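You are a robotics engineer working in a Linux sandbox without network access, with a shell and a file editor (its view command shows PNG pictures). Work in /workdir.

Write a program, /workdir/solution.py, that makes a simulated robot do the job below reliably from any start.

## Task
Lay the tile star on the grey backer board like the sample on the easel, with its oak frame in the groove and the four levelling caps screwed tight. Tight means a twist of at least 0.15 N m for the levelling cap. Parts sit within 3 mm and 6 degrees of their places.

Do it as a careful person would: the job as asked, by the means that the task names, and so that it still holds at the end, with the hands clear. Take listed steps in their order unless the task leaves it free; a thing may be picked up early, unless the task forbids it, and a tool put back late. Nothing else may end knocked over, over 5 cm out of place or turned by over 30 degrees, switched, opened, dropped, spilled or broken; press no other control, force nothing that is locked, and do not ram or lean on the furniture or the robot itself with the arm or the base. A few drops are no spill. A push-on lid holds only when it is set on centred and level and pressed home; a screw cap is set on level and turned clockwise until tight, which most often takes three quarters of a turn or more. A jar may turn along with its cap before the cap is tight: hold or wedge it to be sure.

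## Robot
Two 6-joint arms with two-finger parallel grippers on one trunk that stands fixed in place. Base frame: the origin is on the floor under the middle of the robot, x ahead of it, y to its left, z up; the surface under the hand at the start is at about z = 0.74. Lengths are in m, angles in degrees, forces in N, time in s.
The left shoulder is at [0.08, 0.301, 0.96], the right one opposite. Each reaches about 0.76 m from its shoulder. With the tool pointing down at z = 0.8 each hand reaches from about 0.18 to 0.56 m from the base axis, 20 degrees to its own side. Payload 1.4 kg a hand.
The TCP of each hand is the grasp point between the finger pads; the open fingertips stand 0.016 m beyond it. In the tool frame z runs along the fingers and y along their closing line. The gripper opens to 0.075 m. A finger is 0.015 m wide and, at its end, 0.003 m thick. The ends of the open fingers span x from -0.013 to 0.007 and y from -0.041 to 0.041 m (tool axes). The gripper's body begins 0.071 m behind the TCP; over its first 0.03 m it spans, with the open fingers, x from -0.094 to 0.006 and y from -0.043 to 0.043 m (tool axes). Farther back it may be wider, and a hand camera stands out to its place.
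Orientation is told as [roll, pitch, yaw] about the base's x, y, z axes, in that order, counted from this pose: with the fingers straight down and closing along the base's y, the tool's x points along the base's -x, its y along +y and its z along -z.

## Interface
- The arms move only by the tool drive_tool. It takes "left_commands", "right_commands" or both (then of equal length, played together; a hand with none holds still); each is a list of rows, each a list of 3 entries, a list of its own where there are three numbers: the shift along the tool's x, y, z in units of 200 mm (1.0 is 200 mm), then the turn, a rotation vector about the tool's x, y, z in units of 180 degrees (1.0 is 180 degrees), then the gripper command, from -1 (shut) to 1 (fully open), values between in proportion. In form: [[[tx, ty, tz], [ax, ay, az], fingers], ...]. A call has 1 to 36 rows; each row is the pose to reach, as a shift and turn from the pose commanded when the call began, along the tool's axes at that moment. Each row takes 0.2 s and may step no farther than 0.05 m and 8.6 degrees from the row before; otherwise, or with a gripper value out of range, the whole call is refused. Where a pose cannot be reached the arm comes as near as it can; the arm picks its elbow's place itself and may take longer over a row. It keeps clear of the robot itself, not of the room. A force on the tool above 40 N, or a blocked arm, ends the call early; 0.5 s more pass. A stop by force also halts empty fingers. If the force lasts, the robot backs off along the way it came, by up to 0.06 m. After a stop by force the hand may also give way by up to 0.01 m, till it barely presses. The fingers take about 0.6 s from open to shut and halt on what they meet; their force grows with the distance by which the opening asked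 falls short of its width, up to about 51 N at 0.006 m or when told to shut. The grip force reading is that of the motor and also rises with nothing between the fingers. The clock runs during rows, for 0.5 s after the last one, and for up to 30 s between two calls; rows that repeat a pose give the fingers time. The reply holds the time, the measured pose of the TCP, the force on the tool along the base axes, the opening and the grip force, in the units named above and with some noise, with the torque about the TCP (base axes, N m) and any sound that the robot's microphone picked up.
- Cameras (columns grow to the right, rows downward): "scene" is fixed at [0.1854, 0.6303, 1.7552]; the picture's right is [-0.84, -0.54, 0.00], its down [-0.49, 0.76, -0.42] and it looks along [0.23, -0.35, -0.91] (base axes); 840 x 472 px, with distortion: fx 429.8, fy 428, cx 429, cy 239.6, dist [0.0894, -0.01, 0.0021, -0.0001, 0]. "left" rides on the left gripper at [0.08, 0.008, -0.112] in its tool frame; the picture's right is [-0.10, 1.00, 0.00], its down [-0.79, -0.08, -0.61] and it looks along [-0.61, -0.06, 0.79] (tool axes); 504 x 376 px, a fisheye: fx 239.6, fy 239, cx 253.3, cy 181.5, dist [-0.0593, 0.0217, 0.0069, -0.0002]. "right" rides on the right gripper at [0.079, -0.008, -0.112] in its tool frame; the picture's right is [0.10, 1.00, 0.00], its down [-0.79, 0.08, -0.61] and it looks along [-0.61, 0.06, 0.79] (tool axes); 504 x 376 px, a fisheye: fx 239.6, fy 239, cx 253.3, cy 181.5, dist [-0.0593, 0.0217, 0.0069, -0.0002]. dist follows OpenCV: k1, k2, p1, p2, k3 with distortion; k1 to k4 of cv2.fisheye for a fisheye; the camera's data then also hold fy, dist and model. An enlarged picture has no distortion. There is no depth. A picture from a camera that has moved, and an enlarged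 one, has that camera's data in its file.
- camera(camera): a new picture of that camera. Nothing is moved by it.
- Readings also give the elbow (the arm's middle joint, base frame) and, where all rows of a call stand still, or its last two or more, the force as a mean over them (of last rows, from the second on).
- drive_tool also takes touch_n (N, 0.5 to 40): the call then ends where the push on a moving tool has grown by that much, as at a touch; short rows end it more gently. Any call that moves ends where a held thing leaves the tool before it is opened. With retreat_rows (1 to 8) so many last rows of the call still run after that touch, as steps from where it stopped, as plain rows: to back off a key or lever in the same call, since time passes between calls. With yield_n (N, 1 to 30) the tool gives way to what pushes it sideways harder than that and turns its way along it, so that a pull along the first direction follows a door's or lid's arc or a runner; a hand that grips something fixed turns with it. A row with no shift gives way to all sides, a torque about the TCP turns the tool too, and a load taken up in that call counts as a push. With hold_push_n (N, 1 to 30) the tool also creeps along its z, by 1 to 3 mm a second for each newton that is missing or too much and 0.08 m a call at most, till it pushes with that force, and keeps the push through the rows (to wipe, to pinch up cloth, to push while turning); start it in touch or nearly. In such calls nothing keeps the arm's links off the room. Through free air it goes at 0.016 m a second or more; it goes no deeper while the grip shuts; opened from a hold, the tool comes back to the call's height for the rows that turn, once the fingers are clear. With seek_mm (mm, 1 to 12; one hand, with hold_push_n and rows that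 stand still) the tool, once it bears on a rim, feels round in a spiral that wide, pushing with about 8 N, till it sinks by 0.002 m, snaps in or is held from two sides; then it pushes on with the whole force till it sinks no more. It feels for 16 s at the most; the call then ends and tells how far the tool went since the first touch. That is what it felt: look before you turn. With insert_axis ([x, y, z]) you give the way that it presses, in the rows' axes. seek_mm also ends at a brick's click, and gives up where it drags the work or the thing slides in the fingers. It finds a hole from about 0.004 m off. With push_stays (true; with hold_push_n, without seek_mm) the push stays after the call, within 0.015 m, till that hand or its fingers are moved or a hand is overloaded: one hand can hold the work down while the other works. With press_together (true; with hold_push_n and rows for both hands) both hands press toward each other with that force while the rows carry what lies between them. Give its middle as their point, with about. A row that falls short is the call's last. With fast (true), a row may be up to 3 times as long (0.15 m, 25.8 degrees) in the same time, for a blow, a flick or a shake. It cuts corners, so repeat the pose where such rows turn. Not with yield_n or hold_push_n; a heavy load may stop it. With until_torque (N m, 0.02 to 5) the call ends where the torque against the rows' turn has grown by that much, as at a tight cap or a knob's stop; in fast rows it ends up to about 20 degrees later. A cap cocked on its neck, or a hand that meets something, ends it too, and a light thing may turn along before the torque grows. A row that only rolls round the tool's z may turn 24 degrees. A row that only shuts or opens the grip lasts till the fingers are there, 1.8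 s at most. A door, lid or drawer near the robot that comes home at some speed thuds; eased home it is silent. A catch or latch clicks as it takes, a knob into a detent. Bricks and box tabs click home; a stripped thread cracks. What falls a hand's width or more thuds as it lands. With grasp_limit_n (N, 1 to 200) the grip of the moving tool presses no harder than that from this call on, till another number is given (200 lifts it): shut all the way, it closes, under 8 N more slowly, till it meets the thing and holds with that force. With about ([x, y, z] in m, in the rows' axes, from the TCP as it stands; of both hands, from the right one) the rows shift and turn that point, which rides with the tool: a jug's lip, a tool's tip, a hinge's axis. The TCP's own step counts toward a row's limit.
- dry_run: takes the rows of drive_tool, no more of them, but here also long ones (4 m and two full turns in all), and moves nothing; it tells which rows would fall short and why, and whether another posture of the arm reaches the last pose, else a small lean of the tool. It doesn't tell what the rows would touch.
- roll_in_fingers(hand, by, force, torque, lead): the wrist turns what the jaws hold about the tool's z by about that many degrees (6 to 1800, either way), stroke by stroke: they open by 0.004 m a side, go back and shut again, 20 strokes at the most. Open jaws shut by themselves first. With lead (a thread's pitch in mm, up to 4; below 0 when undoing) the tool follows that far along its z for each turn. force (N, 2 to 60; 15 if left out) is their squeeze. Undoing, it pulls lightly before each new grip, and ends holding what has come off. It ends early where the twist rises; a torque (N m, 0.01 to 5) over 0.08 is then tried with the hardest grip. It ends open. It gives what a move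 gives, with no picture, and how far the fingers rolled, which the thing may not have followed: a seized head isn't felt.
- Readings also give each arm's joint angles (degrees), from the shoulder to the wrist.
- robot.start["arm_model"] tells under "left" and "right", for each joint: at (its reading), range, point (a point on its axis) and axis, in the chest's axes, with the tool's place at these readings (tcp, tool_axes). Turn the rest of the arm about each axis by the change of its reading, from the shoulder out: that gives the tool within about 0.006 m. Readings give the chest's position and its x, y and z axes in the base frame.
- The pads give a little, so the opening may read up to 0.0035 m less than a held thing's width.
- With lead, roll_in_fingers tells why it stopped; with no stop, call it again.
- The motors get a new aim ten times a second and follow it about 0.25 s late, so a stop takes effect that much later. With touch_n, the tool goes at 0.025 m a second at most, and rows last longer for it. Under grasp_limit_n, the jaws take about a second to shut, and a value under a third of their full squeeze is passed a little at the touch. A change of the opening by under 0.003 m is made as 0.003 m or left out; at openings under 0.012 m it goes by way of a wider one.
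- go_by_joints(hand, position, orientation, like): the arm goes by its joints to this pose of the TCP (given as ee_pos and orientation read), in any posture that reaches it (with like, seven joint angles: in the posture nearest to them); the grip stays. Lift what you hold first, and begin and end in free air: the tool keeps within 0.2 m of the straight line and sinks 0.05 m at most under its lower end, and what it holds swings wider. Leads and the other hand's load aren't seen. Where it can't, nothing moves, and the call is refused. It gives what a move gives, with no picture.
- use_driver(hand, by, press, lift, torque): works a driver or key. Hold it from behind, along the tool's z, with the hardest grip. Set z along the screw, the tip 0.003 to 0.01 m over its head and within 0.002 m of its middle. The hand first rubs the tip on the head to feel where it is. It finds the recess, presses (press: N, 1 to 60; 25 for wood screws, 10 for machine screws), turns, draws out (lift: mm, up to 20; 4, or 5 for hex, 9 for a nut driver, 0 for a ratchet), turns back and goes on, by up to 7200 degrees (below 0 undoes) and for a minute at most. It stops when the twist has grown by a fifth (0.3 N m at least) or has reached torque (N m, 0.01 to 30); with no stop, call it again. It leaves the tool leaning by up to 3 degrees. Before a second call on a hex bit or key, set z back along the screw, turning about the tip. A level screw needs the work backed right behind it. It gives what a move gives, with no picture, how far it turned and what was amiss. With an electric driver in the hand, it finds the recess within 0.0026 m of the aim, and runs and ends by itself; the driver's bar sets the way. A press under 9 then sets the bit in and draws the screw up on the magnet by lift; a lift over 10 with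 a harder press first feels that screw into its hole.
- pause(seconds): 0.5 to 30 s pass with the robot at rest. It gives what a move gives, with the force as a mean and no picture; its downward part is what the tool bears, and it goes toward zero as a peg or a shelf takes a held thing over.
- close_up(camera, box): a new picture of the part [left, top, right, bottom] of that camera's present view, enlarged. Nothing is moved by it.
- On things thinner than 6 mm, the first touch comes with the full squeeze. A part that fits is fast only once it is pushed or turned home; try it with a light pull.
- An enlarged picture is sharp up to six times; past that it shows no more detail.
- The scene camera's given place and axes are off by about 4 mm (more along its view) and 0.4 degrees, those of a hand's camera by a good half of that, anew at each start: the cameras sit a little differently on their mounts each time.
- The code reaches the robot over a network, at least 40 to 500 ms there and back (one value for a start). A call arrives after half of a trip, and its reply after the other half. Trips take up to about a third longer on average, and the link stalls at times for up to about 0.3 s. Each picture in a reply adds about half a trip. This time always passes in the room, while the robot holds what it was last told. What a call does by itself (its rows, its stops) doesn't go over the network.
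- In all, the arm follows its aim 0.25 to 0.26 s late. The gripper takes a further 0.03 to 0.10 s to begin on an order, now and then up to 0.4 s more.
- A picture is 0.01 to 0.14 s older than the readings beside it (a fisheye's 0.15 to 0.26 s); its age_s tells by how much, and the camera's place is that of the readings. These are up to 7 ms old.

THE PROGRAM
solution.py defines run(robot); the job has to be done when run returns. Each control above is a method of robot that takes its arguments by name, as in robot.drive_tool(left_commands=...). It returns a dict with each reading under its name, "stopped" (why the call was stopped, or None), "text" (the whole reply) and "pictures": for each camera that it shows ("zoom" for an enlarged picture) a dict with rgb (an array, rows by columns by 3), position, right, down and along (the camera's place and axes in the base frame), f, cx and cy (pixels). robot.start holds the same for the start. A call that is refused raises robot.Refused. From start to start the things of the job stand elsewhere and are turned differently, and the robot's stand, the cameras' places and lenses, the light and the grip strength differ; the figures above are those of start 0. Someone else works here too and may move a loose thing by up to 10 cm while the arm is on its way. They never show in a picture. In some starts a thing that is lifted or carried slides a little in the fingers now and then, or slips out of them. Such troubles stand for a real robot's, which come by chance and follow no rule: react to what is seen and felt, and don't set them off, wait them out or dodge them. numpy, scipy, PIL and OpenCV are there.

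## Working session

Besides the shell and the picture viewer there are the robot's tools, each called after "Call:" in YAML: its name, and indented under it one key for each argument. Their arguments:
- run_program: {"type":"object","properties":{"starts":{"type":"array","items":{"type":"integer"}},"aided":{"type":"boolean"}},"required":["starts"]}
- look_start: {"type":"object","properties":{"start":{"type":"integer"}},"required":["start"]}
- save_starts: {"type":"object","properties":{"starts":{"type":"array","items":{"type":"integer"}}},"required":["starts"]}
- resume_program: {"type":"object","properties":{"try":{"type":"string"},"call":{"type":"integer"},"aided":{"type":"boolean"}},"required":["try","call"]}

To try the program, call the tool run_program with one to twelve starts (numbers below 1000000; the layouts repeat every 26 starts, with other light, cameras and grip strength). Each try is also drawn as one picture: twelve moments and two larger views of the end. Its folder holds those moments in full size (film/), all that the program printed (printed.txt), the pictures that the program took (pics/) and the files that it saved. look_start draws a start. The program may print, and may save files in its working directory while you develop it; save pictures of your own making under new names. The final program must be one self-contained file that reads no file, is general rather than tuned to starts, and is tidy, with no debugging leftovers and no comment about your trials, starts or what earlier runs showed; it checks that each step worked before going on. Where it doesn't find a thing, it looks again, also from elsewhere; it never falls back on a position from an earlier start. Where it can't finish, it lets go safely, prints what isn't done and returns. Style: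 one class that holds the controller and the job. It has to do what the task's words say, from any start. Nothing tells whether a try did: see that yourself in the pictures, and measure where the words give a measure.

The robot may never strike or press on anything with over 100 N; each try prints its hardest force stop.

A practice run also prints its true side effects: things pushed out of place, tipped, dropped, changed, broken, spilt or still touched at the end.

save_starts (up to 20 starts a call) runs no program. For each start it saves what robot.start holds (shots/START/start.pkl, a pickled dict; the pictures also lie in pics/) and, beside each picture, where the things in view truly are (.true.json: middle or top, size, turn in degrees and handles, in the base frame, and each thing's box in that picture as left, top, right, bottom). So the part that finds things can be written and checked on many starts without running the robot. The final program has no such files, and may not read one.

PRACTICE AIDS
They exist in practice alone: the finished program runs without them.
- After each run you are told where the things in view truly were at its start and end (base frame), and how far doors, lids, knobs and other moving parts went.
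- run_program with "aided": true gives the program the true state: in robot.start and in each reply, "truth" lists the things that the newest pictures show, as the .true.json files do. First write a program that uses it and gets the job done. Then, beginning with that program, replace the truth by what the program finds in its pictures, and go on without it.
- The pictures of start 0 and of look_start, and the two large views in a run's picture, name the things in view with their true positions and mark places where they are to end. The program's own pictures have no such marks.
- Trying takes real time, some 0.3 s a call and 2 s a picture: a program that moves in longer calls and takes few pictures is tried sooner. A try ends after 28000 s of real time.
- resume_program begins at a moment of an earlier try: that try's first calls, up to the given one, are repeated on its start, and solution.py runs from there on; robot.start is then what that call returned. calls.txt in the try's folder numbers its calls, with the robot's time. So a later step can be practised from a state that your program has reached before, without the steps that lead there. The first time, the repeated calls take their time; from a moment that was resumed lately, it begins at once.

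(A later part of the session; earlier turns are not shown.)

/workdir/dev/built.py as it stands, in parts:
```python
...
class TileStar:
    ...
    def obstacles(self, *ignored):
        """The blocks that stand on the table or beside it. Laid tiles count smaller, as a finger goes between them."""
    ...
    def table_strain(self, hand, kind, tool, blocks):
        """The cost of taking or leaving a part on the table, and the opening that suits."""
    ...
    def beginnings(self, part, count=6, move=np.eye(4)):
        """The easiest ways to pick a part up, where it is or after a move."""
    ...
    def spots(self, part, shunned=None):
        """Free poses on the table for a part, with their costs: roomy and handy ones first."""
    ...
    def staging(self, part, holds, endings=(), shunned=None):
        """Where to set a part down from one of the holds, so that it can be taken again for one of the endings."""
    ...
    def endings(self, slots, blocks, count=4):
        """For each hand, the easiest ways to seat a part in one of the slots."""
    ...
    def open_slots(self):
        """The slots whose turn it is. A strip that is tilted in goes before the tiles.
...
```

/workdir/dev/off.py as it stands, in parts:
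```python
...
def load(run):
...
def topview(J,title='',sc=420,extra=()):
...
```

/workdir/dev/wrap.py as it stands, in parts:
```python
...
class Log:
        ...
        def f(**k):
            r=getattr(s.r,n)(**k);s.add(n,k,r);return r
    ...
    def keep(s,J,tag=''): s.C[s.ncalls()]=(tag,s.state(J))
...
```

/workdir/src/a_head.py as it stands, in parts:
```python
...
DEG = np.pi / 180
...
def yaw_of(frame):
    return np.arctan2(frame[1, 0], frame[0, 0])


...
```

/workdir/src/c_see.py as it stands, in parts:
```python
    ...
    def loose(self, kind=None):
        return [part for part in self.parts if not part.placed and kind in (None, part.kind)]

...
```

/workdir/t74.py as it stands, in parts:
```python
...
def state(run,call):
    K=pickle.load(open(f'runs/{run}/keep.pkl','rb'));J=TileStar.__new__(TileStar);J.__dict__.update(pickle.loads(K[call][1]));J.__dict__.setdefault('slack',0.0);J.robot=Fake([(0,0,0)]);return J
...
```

```bash
cd /workdir && cat src/g_hold.py
```

```text
    # ---- Handling parts ----

    def go(self, hand, goal, opening=None):
        """Bring a hand to a pose on a clear way, with its fingers at an opening unless they hold something."""
        for other, arm in self.arms.items():
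            if other != hand and not arm.parked:
                self.park(other)
        arm = self.arms[hand]
        held = arm.held
        load = apply(held.pose, PART_POINTS[held.part.kind]) if held else ()
        way = self.route(hand, goal, arm.opening if held else opening, load, [held and held.part])
        if way is None:
            raise self.failure(hand, goal, "there is no clear way")
        arm.parked = False
        for stops in (way, [goal]):
            self.swing(hand, stops, None if held else 2 * opening / OPEN - 1)
            off = np.linalg.norm((self.true_tool(hand) - goal)[:3, 3])
            if not 0.008 < off < 0.025:
                break
        if off > 0.012:
            raise self.failure(hand, goal, "the hand did not get there")

    def lift(self, hand, height=HOVER):
        tool = self.true_tool(hand)
        self.slide(hand, [shift(z=rise) @ tool for rise in (0.012, height)], pace=5 * MM)

    def look_at(self, hand, kind):
        return self.look(hand, WIDE_VIEW if kind == "strip" else NEAR_VIEW, margin=7)

    def find_again(self, hand, part):
        """The pose of a part just below the hand. Where it is not there, its surroundings are put in doubt."""
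        view = self.look_at(hand, part.kind)
        found = self.refit(view, part)
        self.robot.say('seen', round(found.score, 2), round(found.share, 2), tw(inverse(part.pose) @ found.pose))
        if not found.good or self.pattern_differs(view, part.kind, found.pose):
            self.forget(part)
            self.doubts.append(part.pose[:3, 3])
            self.lift(hand, 0.025)
            raise Setback("a part is not where it was")
        part.kind, part.pose = settled(part.kind, found.pose)
        return found.pose

    def lookout(self, start):
        """Where to look at a part before taking it: above the grip, or so far back that its near end shows."""
        tool = shift(z=HOVER) @ start.part.pose @ start.tool
        unseen = apply(inverse(tool) @ start.part.pose, PART_POINTS[start.part.kind])[:, 0].max() - 0.08
        back = shift(*tool[:2, 0] * max(unseen, 0) / (tool[:2, 0] @ tool[:2, 0])) @ tool
        return back if self.strain(start.hand, [back], start.opening, self.obstacles()) < 6 else tool

    def pick(self, start):
        """Take a part and lift it."""
        hand, part = start.hand, start.part
        arm = self.arms[hand]
        self.go(hand, self.lookout(start), start.opening)
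        seen = self.find_again(hand, part)
        rises = (HOVER, SIZE[part.kind][2] - GRIP_HEIGHT[part.kind] + 5 * MM)
        self.slide(hand, [shift(z=rise) @ seen @ start.tool for rise in rises], pace=6 * MM)
        for _ in range(3):
            self.slide(hand, [seen @ start.tool], pace=3 * MM)
            high = (self.true_tool(hand) - seen @ start.tool)[2, 3]
            self.robot.say('down', ((self.true_tool(hand) - seen @ start.tool)[:3, 3] / MM).round(1))
            if -2.5 * MM < high < 2 * MM:
                break
        if high < 3.5 * MM:
            self.set_fingers(hand, 0.0)
        if abs(arm.opening - HELD_OPENING[part.kind]) > 2.5 * MM:
            self.set_fingers(hand, start.opening)
            self.lift(hand)
            self.doubts.append(part.pose[:3, 3])
            raise self.failure(hand, part.pose @ start.tool, "the fingers did not get hold")
        off = to_twist(inverse(self.true_tool(hand)) @ seen @ start.tool) * [0, 1, 0, 1, 0, 1]
        taken = from_twist(off) @ inverse(start.grip)
        arm.held = SimpleNamespace(part=part, pose=taken, taken=taken, plain=inverse(start.grip))
        self.slide(hand, [shift(z=0.012) @ seen @ start.tool, shift(z=HOVER) @ seen @ start.tool], pace=6 * MM)

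    def rename_grip(self, hand, grip):
        """Count the held part's frame so that the tool has about this pose in it, as far as its symmetry allows."""
        held = self.arms[hand].held
        step = 2 * np.pi / SYMMETRY[held.part.kind]
        turn = pose(rz(-step * round(yaw_of(grip @ held.pose) / step)))
        held.pose, held.taken, held.plain = held.pose @ turn, held.taken @ turn, held.plain @ turn

    def let_go(self, hand, opening):
        arm = self.arms[hand]
        frame, part = self.true_tool(hand) @ arm.held.pose, arm.held.part
        arm.held = None
        self.set_fingers(hand, opening)
        self.lift(hand)
        return part, frame

    def put_down(self, hand, spot):
        """Set the held part on a free spot of the table."""
        held = self.arms[hand].held
        self.rename_grip(hand, spot.grip)
        grip = inverse(held.pose)
        if self.table_strain(hand, held.part.kind, spot.frame @ grip, self.obstacles(held.part))[0] == np.inf:
            lowest = apply(spot.grip @ held.pose, PART_POINTS[held.part.kind])[:, 2].min()
            grip = shift(z=-lowest) @ spot.grip
        self.go(hand, shift(z=HOVER) @ spot.frame @ grip)
        self.bear(hand, grip, [(shift(z=0.008) @ spot.frame, 0 * UP, 5), (spot.frame, -1.5 * UP, 4),
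                               (spot.frame, -1.0 * UP, 1)])
        part, frame = self.let_go(hand, OPENING[held.part.kind] - 9 * MM)
        part.pose = flat(frame[:2, 3], TABLE, yaw_of(frame))
        self.find_again(hand, part)

    def tip_up(self, hand, spot):
        """Set a fallen cap on its rim, so far upright that it tips onto its foot when the fingers open."""
        self.go(hand, shift(z=HOVER) @ spot.frame @ spot.grip)
        self.bear(hand, spot.grip, [(shift(z=6 * MM) @ spot.frame, 0 * UP, 6), (spot.frame, -1.0 * UP, 5)])
        part, _ = self.let_go(hand, RELEASE["fallen cap"])
        self.forget(part)
        self.doubts.append(spot.frame[:3, 3])

    def hand_over(self, hand):
        """Pass a fallen strip to the other hand, which takes it by its sides and so holds it upright."""
        other = next(each for each in SIDE if each != hand)
        giver, taker = self.arms[hand], self.arms[other]
        part, meeting = giver.held.part, self.meeting(hand, other, inverse(giver.held.pose))
        if meeting is None:
            raise Setback("the hands cannot meet")
        giving, taking, grip = meeting
        self.go(hand, giving)
        taking = self.true_tool(hand) @ inverse(giving) @ taking
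        giver.parked = True
        try:
            self.go(other, taking @ shift(z=-HOVER), OPENING["strip"])
            self.slide(other, [taking], pace=4 * MM)
            self.set_fingers(other, 0.0)
            self.robot.say('taken', taker.opening, giver.opening)
            if abs(taker.opening - HELD_OPENING["strip"]) > 2.5 * MM:
                self.draw_back(other)
                raise Setback("the other hand did not get hold")
            part.kind, giver.held = "strip", None
            taker.held = SimpleNamespace(part=part, pose=inverse(grip), taken=inverse(grip), plain=inverse(grip))
            self.draw_back(hand)
        finally:
            giver.parked = False

    def draw_back(self, hand):
        """Open the fingers and withdraw along them."""
        self.set_fingers(hand, 0.045)
        self.slide(hand, [self.true_tool(hand) @ shift(z=-0.05)])

    def move(self, part, endings=(), shunned=None):
        """Carry a part to a free spot of the table. Tells whether there was a way to."""
        starts = self.beginnings(part, 6)
        spot = starts and self.staging(part, starts, endings, shunned)
        if spot:
            self.robot.say('MOVE', part.kind, spot.hold.hand, spot.hold.tips, part.pose[:2, 3], spot.frame[:2, 3], round(yaw_of(spot.frame) / DEG), round(spot.cost, 1))
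            self.pick(spot.hold)
            (self.tip_up if spot.hold.tips else self.put_down)(spot.hold.hand, spot)
        return bool(spot)

    def put_aside(self, hand):
        held = self.arms[hand].held
        spot = self.staging(held.part, [SimpleNamespace(hand=hand, grip=inverse(held.plain), cost=0.0)])
        if spot is None:
            raise Unfinished("there is no room to set a part down")
        self.put_down(hand, spot)

    def push(self, way):
        """Push a part along with the shut fingers."""
        hand, part = way.hand, way.part
        self.go(hand, shift(z=0.025) @ way.tools[0], 0.0)
        found = self.refit(self.look_at(hand, part.kind), part)
        self.robot.say('push', round(found.score, 2), round(found.share, 2), tw(inverse(part.pose) @ found.pose))
        if found.share > 0.4 and found.score < GOOD_FIT[part.kind] - 0.15:
            self.doubts.append(part.pose[:3, 3])
            raise self.failure(hand, way.tools[0], "a part is not where it was")
        off = shift(*(found.pose - part.pose)[:3, 3] * (found.share > 0.4))
        tips = [off @ tool @ shift(z=TIP) for tool in way.tools]
        down = -1.2 * UP
        steps = [(shift(z=0.008) @ tips[0], 0 * UP, 4), (tips[0], down, 5)]
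        steps += [(second, 0.8 * unit((second - first)[:3, 3]) + down, 5) for first, second in zip(tips, tips[1:])]
        self.bear(hand, shift(z=-TIP), steps + [(tips[-1], down, 1), (0.7 * tips[-1] + 0.3 * tips[-2], 0 * UP, 3)])
        self.failures.append((hand, way.tools[0]))
        part.pose = way.move @ part.pose
        self.doubts.append(part.pose[:3, 3])
        self.lift(hand)

    def seat(self, hand, slots):
        """Bring the held part home in the easiest of the slots, and let go."""
        held = self.arms[hand].held
        part = held.part
        ending = self.ending(hand, inverse(held.plain), slots, self.obstacles(part))
        if ending is None:
            raise Setback("the part cannot be seated as it is held")
        slot = ending.slot
        self.robot.say('SEAT', part.kind, slot.quarter, hand, round(np.arccos(-ending.grip[2, 2]) / DEG), round(ending.tilt / DEG), round(ending.cost, 1))
        self.rename_grip(hand, ending.grip)
        self.go(hand, self.board @ slot.frame @ self.seating(slot, ending.grip, ending.tilt)[0][0] @ inverse(held.pose))
        for attempt in range(10 if part.kind == "cap" else 3):
            view = self.look_at(hand, part.kind)
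            if not self.fit_held(view):
                raise Setback("the part sits awry in the fingers")
            frame, grip = self.fit_board(view) @ slot.frame, inverse(held.pose)
            if not self.ending(hand, grip, [slot], self.obstacles(part), slack=4 * MM):
                raise self.failure(hand, self.true_tool(hand), "the part has slid too far in the fingers")
            steps = [(frame @ step, frame[:3, :3] @ force, rows)
                     for step, force, rows in self.seating(slot, grip, ending.tilt, attempt)]
            self.slide(hand, [steps[0][0] @ grip], pace=4 * MM)
            self.bear(hand, grip, steps[1:])
            if ending.tilt == STEEP:
                self.trim(hand, steps[1:])
            miss = inverse(steps[-1][0]) @ self.true_tool(hand) @ held.pose
            self.robot.say('miss', tw(miss))
            if self.is_home(part.kind, miss):
                break
            self.suspect = True
            self.slide(hand, [shift(z=0.012) @ self.true_tool(hand), steps[0][0] @ grip], pace=5 * MM)
        else:
            raise self.failure(hand, steps[0][0] @ grip, "the part does not go home")
        if part.kind == "strip":
            self.relax(hand)
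        if ending.tilt == STEEP:
            self.ease_in(hand, frame)
        else:
            self.let_go(hand, RELEASE[part.kind])
        self.lay(part, slot)
        self.slack = 0.0
        view = self.look_at(hand, part.kind)
        view.correction = self.board @ inverse(self.fit_board(view))
        self.notes = []
        amiss = [each for each in self.unclamped() if not self.is_laid([view], each)]
        self.suspect = bool(amiss)
        if slot.early and any(each is slot for each in amiss):
            self.unlay(slot)
        self.robot.say('END', *[n for n in self.notes if '!' in n or n[:2] == f"{slot.kind[0]}{slot.quarter}"])

    def trim(self, hand, steps):
        """Set a strip down anew till it stands just inside the edge of the bed, with little to spare either way."""
        held, goal, aside = self.arms[hand].held, steps[-1][0], 0.0
        for _ in range(3):
            short = 1 * MM - (inverse(goal) @ self.true_tool(hand) @ held.pose)[1, 3]
            self.robot.say('trim', round(short / MM, 1))
            if abs(short) < 1.2 * MM:
                return
            aside += 0.8 * short
            self.bear(hand, inverse(held.pose), [(frame @ shift(y=aside), force, rows) for frame, force, rows in steps])

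    @staticmethod
    def is_home(kind, miss):
        """Whether a part that misses its last step by this much has gone home."""
        gone = apply(miss, FOOTPRINT[kind]) - FOOTPRINT[kind]
        if kind == "strip":
            return abs(gone[:, 1].mean()) < 5.5 * MM and np.all(np.abs(gone) < np.array([11, 8, 6]) * MM)
        return gone[:, 2].max() < 2.8 * MM and np.abs(miss[:3, 3] - 3 * MM * OUTWARD[kind])[:2].max() < 6.5 * MM

    def ease_in(self, hand, frame):
        """Let go of a strip that leans on the edge of the bed, and work it into the groove between the fingers.

        Fingers that stand wider than they are told would close on the strip as soon as both touch it.
        """
        arm = self.arms[hand]
        tool, way = self.caging(inverse(arm.held.pose))
        ready, pushed, back = (frame @ place for place in way)
        arm.held = None
        self.set_fingers(hand, CAGE)
        arm.grip = max(arm.grip, 2 * (arm.opening + 0.2 * MM) / OPEN - 1)
        outward = -frame[:3, 1]
        self.bear(hand, tool, [(ready, 0 * UP, 8), (ready, -1.6 * UP, 4), (ready, 0.7 * outward - 1.5 * UP, 3),
                               (pushed, outward - 1.5 * UP, 16), (pushed, 1.8 * outward - 1.7 * UP, 6)])
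        self.bear(hand, tool, [(shift(z=2 * MM) @ back, 0 * UP, 8)])
        self.set_fingers(hand, 32 * MM)
        self.lift(hand)

    def tighten(self, slot):
        """Turn a cap clockwise, stroke by stroke, till two strokes in a row end on the twist asked for."""
        sweep = min(self.sweeps(slot), key=lambda option: option.cost, default=None)
        if sweep is None:
            return self.clear_away((self.board @ slot.frame)[:3, 3])
        hand, grip, rows = sweep.hand, sweep.grip, int(sweep.span / (7 * DEG)) + 1
        self.go(hand, self.board @ slot.frame @ pose(rz(sweep.first), 0.022 * UP) @ grip, RELEASE["cap"])
        frame = self.fit_board(self.look_at(hand, "cap")) @ slot.frame
        stops, limit = 0, slot.turned + 1.5 * THREAD_TURN
        while stops < 2 and slot.turned < limit:
            rise = (1 * MM + THREAD * max(1 - slot.turned / THREAD_TURN, 0)) * UP
            first, last = (frame @ pose(rz(yaw), rise) for yaw in (sweep.first, sweep.first - sweep.span))
            self.slide(hand, [first @ grip], pace=13 * MM if slot.turned else 4 * MM)
            self.set_fingers(hand, 0.0)
            if abs(self.arms[hand].opening - HELD_OPENING["cap"]) > 2.5 * MM:
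                break
            reply = self.bear(hand, grip, [(last, -1.0 * UP, rows)], until_torque=TIGHT)
            gone = sweep.span - to_twist(inverse(last @ grip) @ self.true_tool(hand))[:3] @ grip[2, :3]
            slot.turned += gone
            stops = stops * (gone < 25 * DEG) + 1 if reply["stopped"] else 0
            if stops: self.robot.say('stop', round(gone / DEG), round(slot.turned / DEG))
            self.relax(hand)
            self.set_fingers(hand, RELEASE["cap"])
        if stops < 2:
            self.set_fingers(hand, RELEASE["cap"])
        self.lift(hand, 0.025)
        if stops < 2:
            self.suspect = True
            raise self.failure(hand, first @ grip, "a cap does not get tight")
        slot.tight, slot.part.pose = True, self.board @ slot.frame
```

```bash
cd /workdir && ls -ld --time-style=full-iso runs/053_* | cut -c25-; ls -l --time-style=full-iso runs/053_*/film.png | cut -c25-; cat t74.py; cat t73.py; cat build.sh; cat dev/wrap.py dev/all.py
```

```text
 4096 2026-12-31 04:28:12.083068019 +0000 runs/053_start30
 4096 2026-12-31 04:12:27.931110420 +0000 runs/053_start31
 4096 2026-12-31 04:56:23.190992073 +0000 runs/053_start32
 4096 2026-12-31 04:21:22.439086416 +0000 runs/053_start43
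 4096 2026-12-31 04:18:58.463092882 +0000 runs/053_start46
 4096 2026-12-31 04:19:56.795090262 +0000 runs/053_start48
 1353115 1970-01-01 00:00:00.000000000 +0000 runs/053_start30/film.png
 1318673 1970-01-01 00:00:00.000000000 +0000 runs/053_start31/film.png
 1348090 1970-01-01 00:00:00.000000000 +0000 runs/053_start32/film.png
 1332834 1970-01-01 00:00:00.000000000 +0000 runs/053_start43/film.png
 1189854 1970-01-01 00:00:00.000000000 +0000 runs/053_start46/film.png
 1300418 1970-01-01 00:00:00.000000000 +0000 runs/053_start48/film.png
from dev.off import *
def state(run,call):
    K=pickle.load(open(f'runs/{run}/keep.pkl','rb'));J=TileStar.__new__(TileStar);J.__dict__.update(pickle.loads(K[call][1]));J.__dict__.setdefault('slack',0.0);J.robot=Fake([(0,0,0)]);return J
if __name__=='__main__':
    J=state('048_start5',189)
    print(J.board[:3,3],yaw_of(J.board)/DEG,[ (h,a.error[BASE]/MM) for h,a in J.arms.items()])
    slots=J.open_slots();print([(s.kind,s.quarter) for s in slots]);slot=slots[0]
    blocks=J.obstacles()
    for hand in SIDE:
        for g in J.grasps('green'):
            frame=J.board@slot.frame
            steps=J.seating(slot,g.grip,0)[::-1]
            tools=[frame@step@g.grip for step,_,_ in steps[:-1:len(steps)//5+1]+steps[-1:]]
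            e=[J.ease(hand,t) for t in tools]
            if min(e)>-.015:
                c=[J.clearance(hand,t,RELEASE['green'],blocks) for t in tools]
                print(hand,np.round(g.way,3),(np.array(e)/MM).round(0),(np.array(c)/MM).round(1))
    print(J.easel[:3,3]-J.board[:3,3])
from dev.off import *
run,call=sys.argv[1],int(sys.argv[2])
K=pickle.load(open(f'runs/{run}/keep.pkl','rb'));print(sorted(K)[-8:]);J=TileStar.__new__(TileStar);J.__dict__.update(pickle.loads(K[call][1]));J.robot=Fake([(0,0,0)])
cv2.imwrite('v/a.png',topview(J,sc=700))
#!/bin/bash
# build.sh [experiment]: final program, or program + dev wrapper + experiment
cd /workdir
if [ -z "$1" ]; then cat src/[a-z]_*.py > solution.py; else cat src/[a-y]_*.py dev/wrap.py "$@" > solution.py; fi
python3 -m py_compile solution.py


# ======== dev wrapper ========
import sys, pickle, time, traceback, copy
class Log:
    def __init__(s,robot): s.r=robot;s.L=[];s.Refused=robot.Refused;s.start=robot.start;s.add('start',{},robot.start);s.base=0;s.C={};s.S=[];s.T=[]
    def add(s,n,k,r):
        d={a:b for a,b in r.items() if a not in('pictures',)}
        d['pictures']={c:{a:b for a,b in p.items() if a!='rgb'} for c,p in r.get('pictures',{}).items()}
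        s.L.append((n,k,d))
    def __getattr__(s,n):
        def f(**k):
            r=getattr(s.r,n)(**k);s.add(n,k,r);return r
        return f
    def say(s,*a): s.T.append(' '.join(map(str,(s.ncalls(),*a))))
    def peek(s,J,h,F,t): J.look(h,[150,40,355,245]);s.say('peek',t,max((apply(inverse(F)@J.true_tool(h),[0.006,k*J.arms[h].opening/2,TIP])/MM for k in(1,-1)),key=lambda p:p[1]),J.arms[h].opening,round(J.ease(h,J.true_tool(h))/MM))
    def note(s,**k): s.L.append(('note',k,{}))
    def ncalls(s): return s.base+sum(n not in('note','start') for n,_,_ in s.L)
    def state(s,J): return pickle.dumps({k:([] if k=='sightings' else v) for k,v in J.__dict__.items() if k not in('robot','last','info','warm') and not callable(v)})
    def keep(s,J,tag=''): s.C[s.ncalls()]=(tag,s.state(J))
    def restore(s,run,call):
        J=TileStar.__new__(TileStar);J.__dict__.update(pickle.loads(pickle.load(open(f'/workdir/runs/{run}/keep.pkl','rb'))[call][1]));J.__dict__.setdefault('slack',0.0);J.robot=s;s.base=call;return J
    def save(s): open('say.txt','w').write('\n'.join(s.T)+'\n');pickle.dump(s.L,open('log.pkl','wb'));pickle.dump(s.C,open('keep.pkl','wb'));pickle.dump(s.S,open('snaps.pkl','wb'))
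_look=TileStar.look
def _logged_look(J,hand,box=WIDE_VIEW,margin=11):
    v=_look(J,hand,box,margin);rb=J.robot;rb.S.append((rb.ncalls(),sys._getframe(1+(margin!=11)).f_code.co_name,hand,dict(rb.L[-1][2]['pictures']['zoom'],margin=margin),rb.state(J)));return v
TileStar.look=_logged_look
_follow=TileStar.follow
def _logged_follow(J,hand,path,grips=None,springs=None,**k):
    a=J.arms[hand];q0=a.q;c0=arm_joints(hand,a.aim)[0];r=_follow(J,hand,path,grips,springs,**k)
    if not springs and a.in_sync: J.robot.note(tag='follow',hand=hand,q0=q0,c0=c0,path=np.array(path),cmd=arm_joints(hand,a.aim)[0],q=a.q,held=a.held and a.held.part.kind)
    if r['stopped'] and 'torque grew' not in r['stopped'] or 'out of reach' in r['text']: J.robot.say('STOP',r['stopped'],[l[:150] for l in r['text'].split('\n') if 'reach' in l])
    if 'sound' in r['text'] or 'crack' in r['text']: J.robot.say('SOUND',[l for l in r['text'].split('\n') if 'sound' in l or 'crack' in l])
    return r
TileStar.follow=_logged_follow
np.set_printoptions(precision=2,suppress=True,linewidth=200)
def tw(T): return (to_twist(T)[[3,4,5,0,1,2]]/[MM,MM,MM,DEG,DEG,DEG]).round(1)
def run(robot):
    global print
    rb=Log(robot);print=lambda *a:(rb.say('!!',*a),sys.stdout.write(' '.join(map(str,(rb.ncalls(),*a)))+'\n'))
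    try: main(rb)
    except Exception as e: print('CRASH',repr(e)[:150],[(f.name,f.lineno) for f in traceback.extract_tb(e.__traceback__)[-3:]])
    finally: rb.save()
def main(rb):
    TileStar(rb).do_job()
```

```bash
cd /workdir && export OMP_NUM_THREADS=1 && cat > t86.py <<'P'
from t74 import *
import time
K=pickle.load(open('runs/053_start32/keep.pkl','rb'));print([k for k in sorted(K) if 140<k<200])
call=[k for k in sorted(K) if k<=181][-1]
J=state('053_start32',call)
cv2.imwrite('v/a.png',topview(J,sc=700))
slots=J.open_slots();parts=J.loose('green');p=parts[0]
t=time.time();E=J.endings(slots,J.obstacles());print('endings',[(e.hand,round(np.arccos(-e.grip[2,2])/DEG),round(e.cost,1),round(yaw_of(e.grip)/DEG), e.grip[:3,3].round(3)) for e in E],time.time()-t)
t=time.time();B=J.beginnings(p,6);print('begin',[(e.hand,round(np.arccos(-e.grip[2,2])/DEG),round(e.cost,1)) for e in B],time.time()-t)
t=time.time();S=J.spots(p);print(len(S),time.time()-t)
t=time.time();s=J.staging(p,B,E);print(s,time.time()-t)
t=time.time();s=J.staging(p,B);print(s.frame[:2,3],s.cost,time.time()-t)
blocks=J.obstacles(p)
ok=[(f[:2,3].round(2),round(yaw_of(f)/DEG),round(c,1)) for _,f in S for c in [min(J.table_strain(e.hand,'green',f@e.grip,blocks)[0] for e in E)] if c<np.inf]
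print(len(ok),ok[:60:3])
P
python3 t86.py
```

```text
[143, 156, 168, 181, 185, 191, 195]
endings [('left', 42, np.float64(2.5), 180, array([-0.009,  0.   ,  0.019])), ('left', 47, np.float64(3.5), 180, array([-0.01 ,  0.   ,  0.018])), ('left', 36, np.float64(6.4), 180, array([-0.008,  0.   ,  0.019]))] 0.08611750602722168
begin [('right', 36, np.float64(1.1)), ('right', 42, np.float64(1.1)), ('right', 47, np.float64(1.3)), ('right', 36, np.float64(1.9)), ('right', 42, np.float64(2.1)), ('right', 50, np.float64(2.3))] 0.07984566688537598
2088 1.5520012378692627
None 15.00384259223938
[ 0.4509 -0.4102] 1.956832245820764 2.977262258529663
633 [(array([ 0.45, -0.19]), 0, np.float64(2.2)), (array([ 0.43, -0.19]), -30, np.float64(0.2)), (array([ 0.4 , -0.19]), -60, np.float64(0.2)), (array([ 0.48, -0.19]), -60, np.float64(0.2)), (array([ 0.45, -0.19]), -60, np.float64(0.2)), (array([ 0.5 , -0.19]), -30, np.float64(0.4)), (array([ 0.4 , -0.16]), -60, np.float64(0.2)), (array([ 0.43, -0.16]), -30, np.float64(0.2)), (array([0.42, 0.21]), 0, np.float64(0.2)), (array([0.42, 0.21]), -60, np.float64(0.2)), (array([0.4 , 0.24]), -90, np.float64(0.2)), (array([0.4 , 0.24]), 60, np.float64(0.2)), (array([0.42, 0.24]), 90, np.float64(2.0)), (array([0.4 , 0.21]), -30, np.float64(0.2)), (array([ 0.4 , -0.14]), -60, np.float64(0.2)), (array([0.42, 0.21]), 60, np.float64(0.2)), (array([ 0.45, -0.16]), -90, np.float64(0.7)), (array([0.42, 0.26]), 90, np.float64(0.5)), (array([0.45, 0.21]), -60, np.float64(0.2)), (array([ 0.43, -0.16]), 0, np.float64(0.3))]
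```

View /workdir/v/a.png

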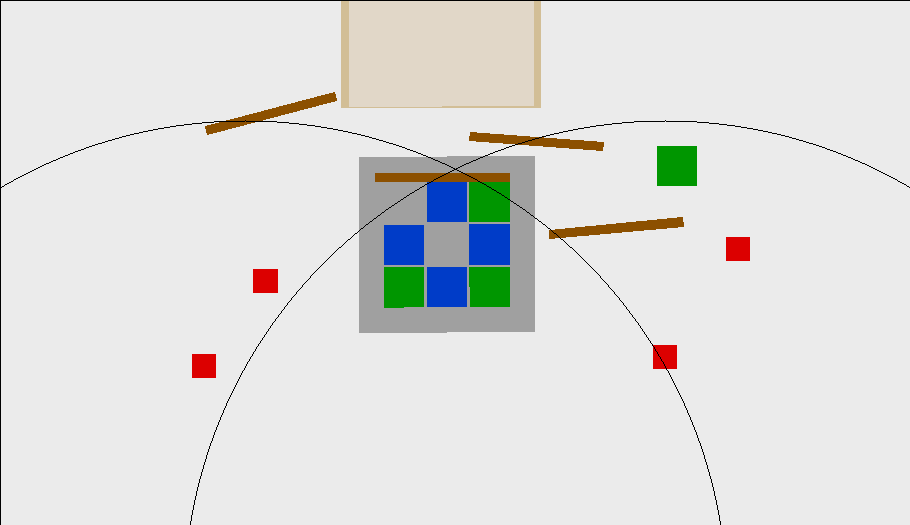

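```bash
cd /workdir && awk '$1>=236 && $1<=313' runs/053_start30/say.txt | cut -c1-200; echo; awk '$1>=183 && $1<=214' runs/053_start31/say.txt | cut -c1-200; grep -h -A1 "SEAT green 0" runs/05[0-3]_start*/say.txt | grep -v '^--' | paste - - | cut -c1-150 | awk '$6>25'
```

```text
236 seen 0.85 1.0 [-0.8  3.6 -0.4  0.   0.   0. ]
238 down [-0.8  0.1 -0.7]
240 SEAT green 0 right 47 0 4.6
243 held 0.91 0.91 [-0.3  0.3  0.1 -0.3 -0.7  0.1]
243 board 0.86 0.23 [ 1.3  2.3  0.5  0.3  0.4 -0. ]
245 miss [-1.  -0.3  3.6 -0.5 -0.2  0.2]
247 held 0.94 0.94 [-0.1  0.4  0.  -0.2 -0.8  0.1]
247 board 0.87 0.2 [-1.2  1.8 -0.2 -0.3  0.6 -0.3]
249 miss [-1.3  0.4  4.9 -0.4 -0.2  0.1]
251 held 0.89 0.89 [-0.1  0.4  0.1 -0.2 -0.7  0.2]
251 board 0.85 0.05 [ 2.2 -1.  -6.8 -0.5  0.9 -0.2]
253 miss [ 1.3  0.9  4.7  0.2 -0.5  0.2]
254 !! Setback: the part does not go home
259 seen 0.88 1.0 [ 0.6  0.2 -2.2  0.   0.  -0.2]
261 board 0.88 0.77 [ 1.1  0.3  0.   0.1  0.2 -0. ]
263 board 0.82 0.75 [-0.5 -0.1  0.3  0.1  0.1 -0. ]
265 board 0.88 0.73 [-0.9  0.1  0.3  0.4  0.1  0.1]
265 INSPECT 3 b0:0.97/0.9/0,1,0/0.97,1 b1:0.96/0.9/2,0,0/0.96,1 b2:0.97/1.0/2,1,0/0.97,0 b3:0.96/1.0/2,1,0/0.96,0 g1:0.95/1.0/4,1,0/0.96,1 g2:0.94/1.0/3,0,0/0.94,0 g3:0.98/0.9/5,1,0/0.99,1 s0:0.78/0.6
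267 seen 0.86 1.0 [-0.2  0.4 -2.1  0.   0.  -0. ]
269 down [-0.9  0.7 -1. ]
271 SEAT green 0 right 47 0 7.1
273 held 0.94 0.94 [ 0.1  0.5 -0.5 -0.8  0.1  0.2]
273 board 0.87 0.23 [ 1.8  2.   0.2  0.5  0.5 -0.1]
275 miss [ 0.8 -1.4  4.2 -0.4 -0.1  0. ]
277 held 0.96 0.96 [ 0.1  0.3 -0.5 -0.7  0.1  0.2]
277 board 0.96 0.08 [ 0.5  1.3 -3.2  0.2  0.6 -0.2]
279 miss [ 1.1  1.3  4.8  0.2 -0.4  0.2]
281 held 0.91 0.91 [-0.1  0.4 -0.5 -0.7 -0.1  0.2]
281 board 0.88 0.21 [-0.5  2.5  1.  -0.   0.3 -0.2]
283 miss [-0.7 -1.4  3.8 -0.2 -0.1  0.1]
284 !! Setback: the part does not go home
289 seen 0.87 1.0 [ 1.4  0.4 -2.2  0.   0.  -0.1]
291 board 0.87 0.79 [1.4 0.4 0.1 0.1 0.2 0. ]
293 board 0.83 0.75 [-0.6 -0.4  0.5  0.1  0.  -0. ]
295 board 0.88 0.73 [-0.7  0.1  0.5  0.4  0.1  0.1]
295 INSPECT 3 b0:0.97/0.9/1,1,0/0.97,0 b1:0.96/0.9/2,1,0/0.96,0 b2:0.97/1.0/3,1,0/0.97,1 b3:0.96/1.0/2,1,0/0.96,0 g1:0.96/1.0/4,1,0/0.97,0 g2:0.95/1.0/3,0,0/0.95,0 g3:0.98/0.9/5,1,0/0.98,1 s0:0.79/0.6
297 seen 0.89 1.0 [-0.6  0.4 -2.1  0.   0.   0.1]
299 down [-1.5  0.9 -0.7]
301 SEAT green 0 right 47 0 9.6
303 held 0.96 0.96 [-0.1  0.4 -0.7 -0.7  0.2  0.2]
303 board 0.86 0.23 [ 0.9  2.   0.5  0.2  0.4 -0. ]
305 miss [ 1.6 -0.6 -0.7  0.2 -0.1  0.2]
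308 board 0.79 0.19 [ 0.4  0.5  0.4  0.3  0.5 -0.2]
308 END g0:0.97/1.0/1,5,0
310 seen 0.84 1.0 [-0.2 -0.6 -2.2  0.   0.   0.1]
312 down [-0.7  0.3 -0.1]

184 board 0.73 0.22 [-1.   0.9  0.7  0.2  0.3  0. ]
184 END g3:0.96/1.0/3,1,0
184 LOOSEN 0.002
184 LOOSEN 0.004
186 seen 0.87 1.0 [ 0.7  0.3 -0.6  0.   0.  -0.1]
188 down [-0.  -1.   0.6]
190 SEAT green 0 right 50 0 10.4
192 held 0.93 0.93 [-0.2  0.3 -0.1 -0.7 -0.5  0.1]
192 board 0.75 0.26 [-0.1  0.7  0.8  0.   0.2 -0.4]
194 miss [ 3.8  4.1  8.1  0.7 -0.8  0.7]
196 held 0.92 0.92 [-0.2  0.3 -0.1 -0.6 -0.4  0.1]
196 board 0.74 0.26 [-0.6  1.4  1.4  0.4  0.4 -0.4]
198 miss [ 3.4  4.5  6.3  1.2 -1.1  0.6]
200 held 0.93 0.93 [-0.2  0.3 -0.1 -0.6 -0.5  0.1]
200 board 0.74 0.26 [-0.5  0.5  1.2  0.3  0.4 -0.2]
202 miss [ 4.3  4.   7.9  0.9 -1.3  0.3]
203 !! Setback: the part does not go home
208 seen 0.9 1.0 [ 0.1  0.4 -1.7  0.   0.   0.1]
210 board 0.82 0.74 [-0.1  0.4  0.1  0.1  0.1  0. ]
212 board 0.79 0.76 [ 0.  -0.1  0.4  0.1  0.1 -0. ]
214 board 0.77 0.78 [-0.1  0.1  0.5  0.1  0.2  0.1]
214 !! A frame strip is not in its place
214 INSPECT 3 b0:0.95/0.9/1,1,0/0.96,1 b1:0.95/0.9/3,0,0/0.95,0 b2:0.92/1.0/2,1,0/0.93,1 b3:0.93/1.0/2,0,0/0.93,1 g1:0.91/0.9/2,0,0/0.91,1 g2:0.93/1.0/1,4,0/0.93,1 g3:0.94/0.9/4,1,0/0.95,2 s0:0.49/0.6
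179 SEAT green 0 right 50 0 6.7	181 held 0.84 0.84 [0.3 1.1 0.4 0.2 0.3 0.3]
199 SEAT green 0 right 42 0 1.4	201 held 0.91 0.91 [ 0.3  0.3 -0.3  0.1  0.5  0.1]
197 SEAT green 0 right 28 0 1.5	199 held 0.97 0.97 [-0.1 -0.6 -0.3 -0.1 -0.4  0.2]
142 SEAT green 0 left 28 0 1.3	144 held 0.89 0.89 [-0.2 -0.1  0.2 -0.3  0.2 -0.2]
183 SEAT green 0 right 36 0 1.7	186 held 0.87 0.87 [-0.5  0.2  0.2 -0.1 -0.   0. ]
307 SEAT green 0 right 42 0 2.2	308 !! Setback: a part slipped out of the fingers
321 SEAT green 0 right 42 0 2.2	323 held 0.87 0.87 [-0.4  0.6  0.1 -0.3 -0.4 -0.1]
195 SEAT green 0 right 28 0 1.5	197 held 0.95 0.95 [-0.1 -0.4 -0.6 -0.2 -0.4  0. ]
214 SEAT green 0 left 36 0 1.3	216 held 0.93 0.93 [-0.  -0.1  0.6 -0.  -0.4  0.2]
168 SEAT green 0 right 28 0 1.3	170 held 0.92 0.92 [-0.6  0.5 -0.6 -0.6 -0.  -0.1]
240 SEAT green 0 right 47 0 4.7	243 held 0.94 0.94 [-0.2  0.3  0.3 -0.4 -0.8  0. ]
271 SEAT green 0 right 47 0 7.2	273 held 0.97 0.97 [-0.2  0.3 -1.1 -0.7  0.2  0.1]
186 SEAT green 0 right 50 0 10.4	188 held 0.94 0.94 [-0.1  0.2  0.2 -0.5 -0.5  0. ]
232 SEAT green 0 left 47 0 9.8	234 held 0.91 0.91 [-0.2 -0.  -0.1  0.3  0.4 -0.2]
264 SEAT green 0 left 47 0 12.3	265 !! Setback: a part slipped out of the fingers
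278 SEAT green 0 left 47 0 12.3	280 held 0.93 0.93 [-0.6 -0.1 -0.1 -0.1  0.5 -0. ]
527 SEAT green 0 left 36 0 1.4	529 held 0.89 0.89 [-0.6 -0.5 -0.4 -0.6  0.2 -0.2]
219 SEAT green 0 right 36 0 1.6	221 held 0.89 0.89 [-0.6  0.4 -0.3 -0.3 -0.6  0.1]
166 SEAT green 0 right 42 0 1.6	169 held 0.92 0.92 [ 0.5  0.5  1.6 -0.2 -0.5 -0.2]
240 SEAT green 0 right 47 0 4.6	243 held 0.91 0.91 [-0.3  0.3  0.1 -0.3 -0.7  0.1]
271 SEAT green 0 right 47 0 7.1	273 held 0.94 0.94 [ 0.1  0.5 -0.5 -0.8  0.1  0.2]
301 SEAT green 0 right 47 0 9.6	303 held 0.96 0.96 [-0.1  0.4 -0.7 -0.7  0.2  0.2]
190 SEAT green 0 right 50 0 10.4	192 held 0.93 0.93 [-0.2  0.3 -0.1 -0.7 -0.5  0.1]
583 SEAT green 0 left 47 0 2.4	585 held 0.92 0.92 [ 0.3 -0.1  0.7 -0.1  0.3 -0.1]
205 SEAT green 0 left 42 0 1.5	207 held 0.84 0.84 [-0.6 -0.2 -0.2 -0.9 -0.  -0.1]
194 SEAT green 0 right 42 0 1.4	196 held 0.91 0.91 [ 0.4  0.2 -0.2 -0.1  0.4  0.2]
146 SEAT green 0 left 28 0 1.4	148 held 0.93 0.93 [-0.8  1.7 -0.8 -0.2  0.1 -0.1]
```

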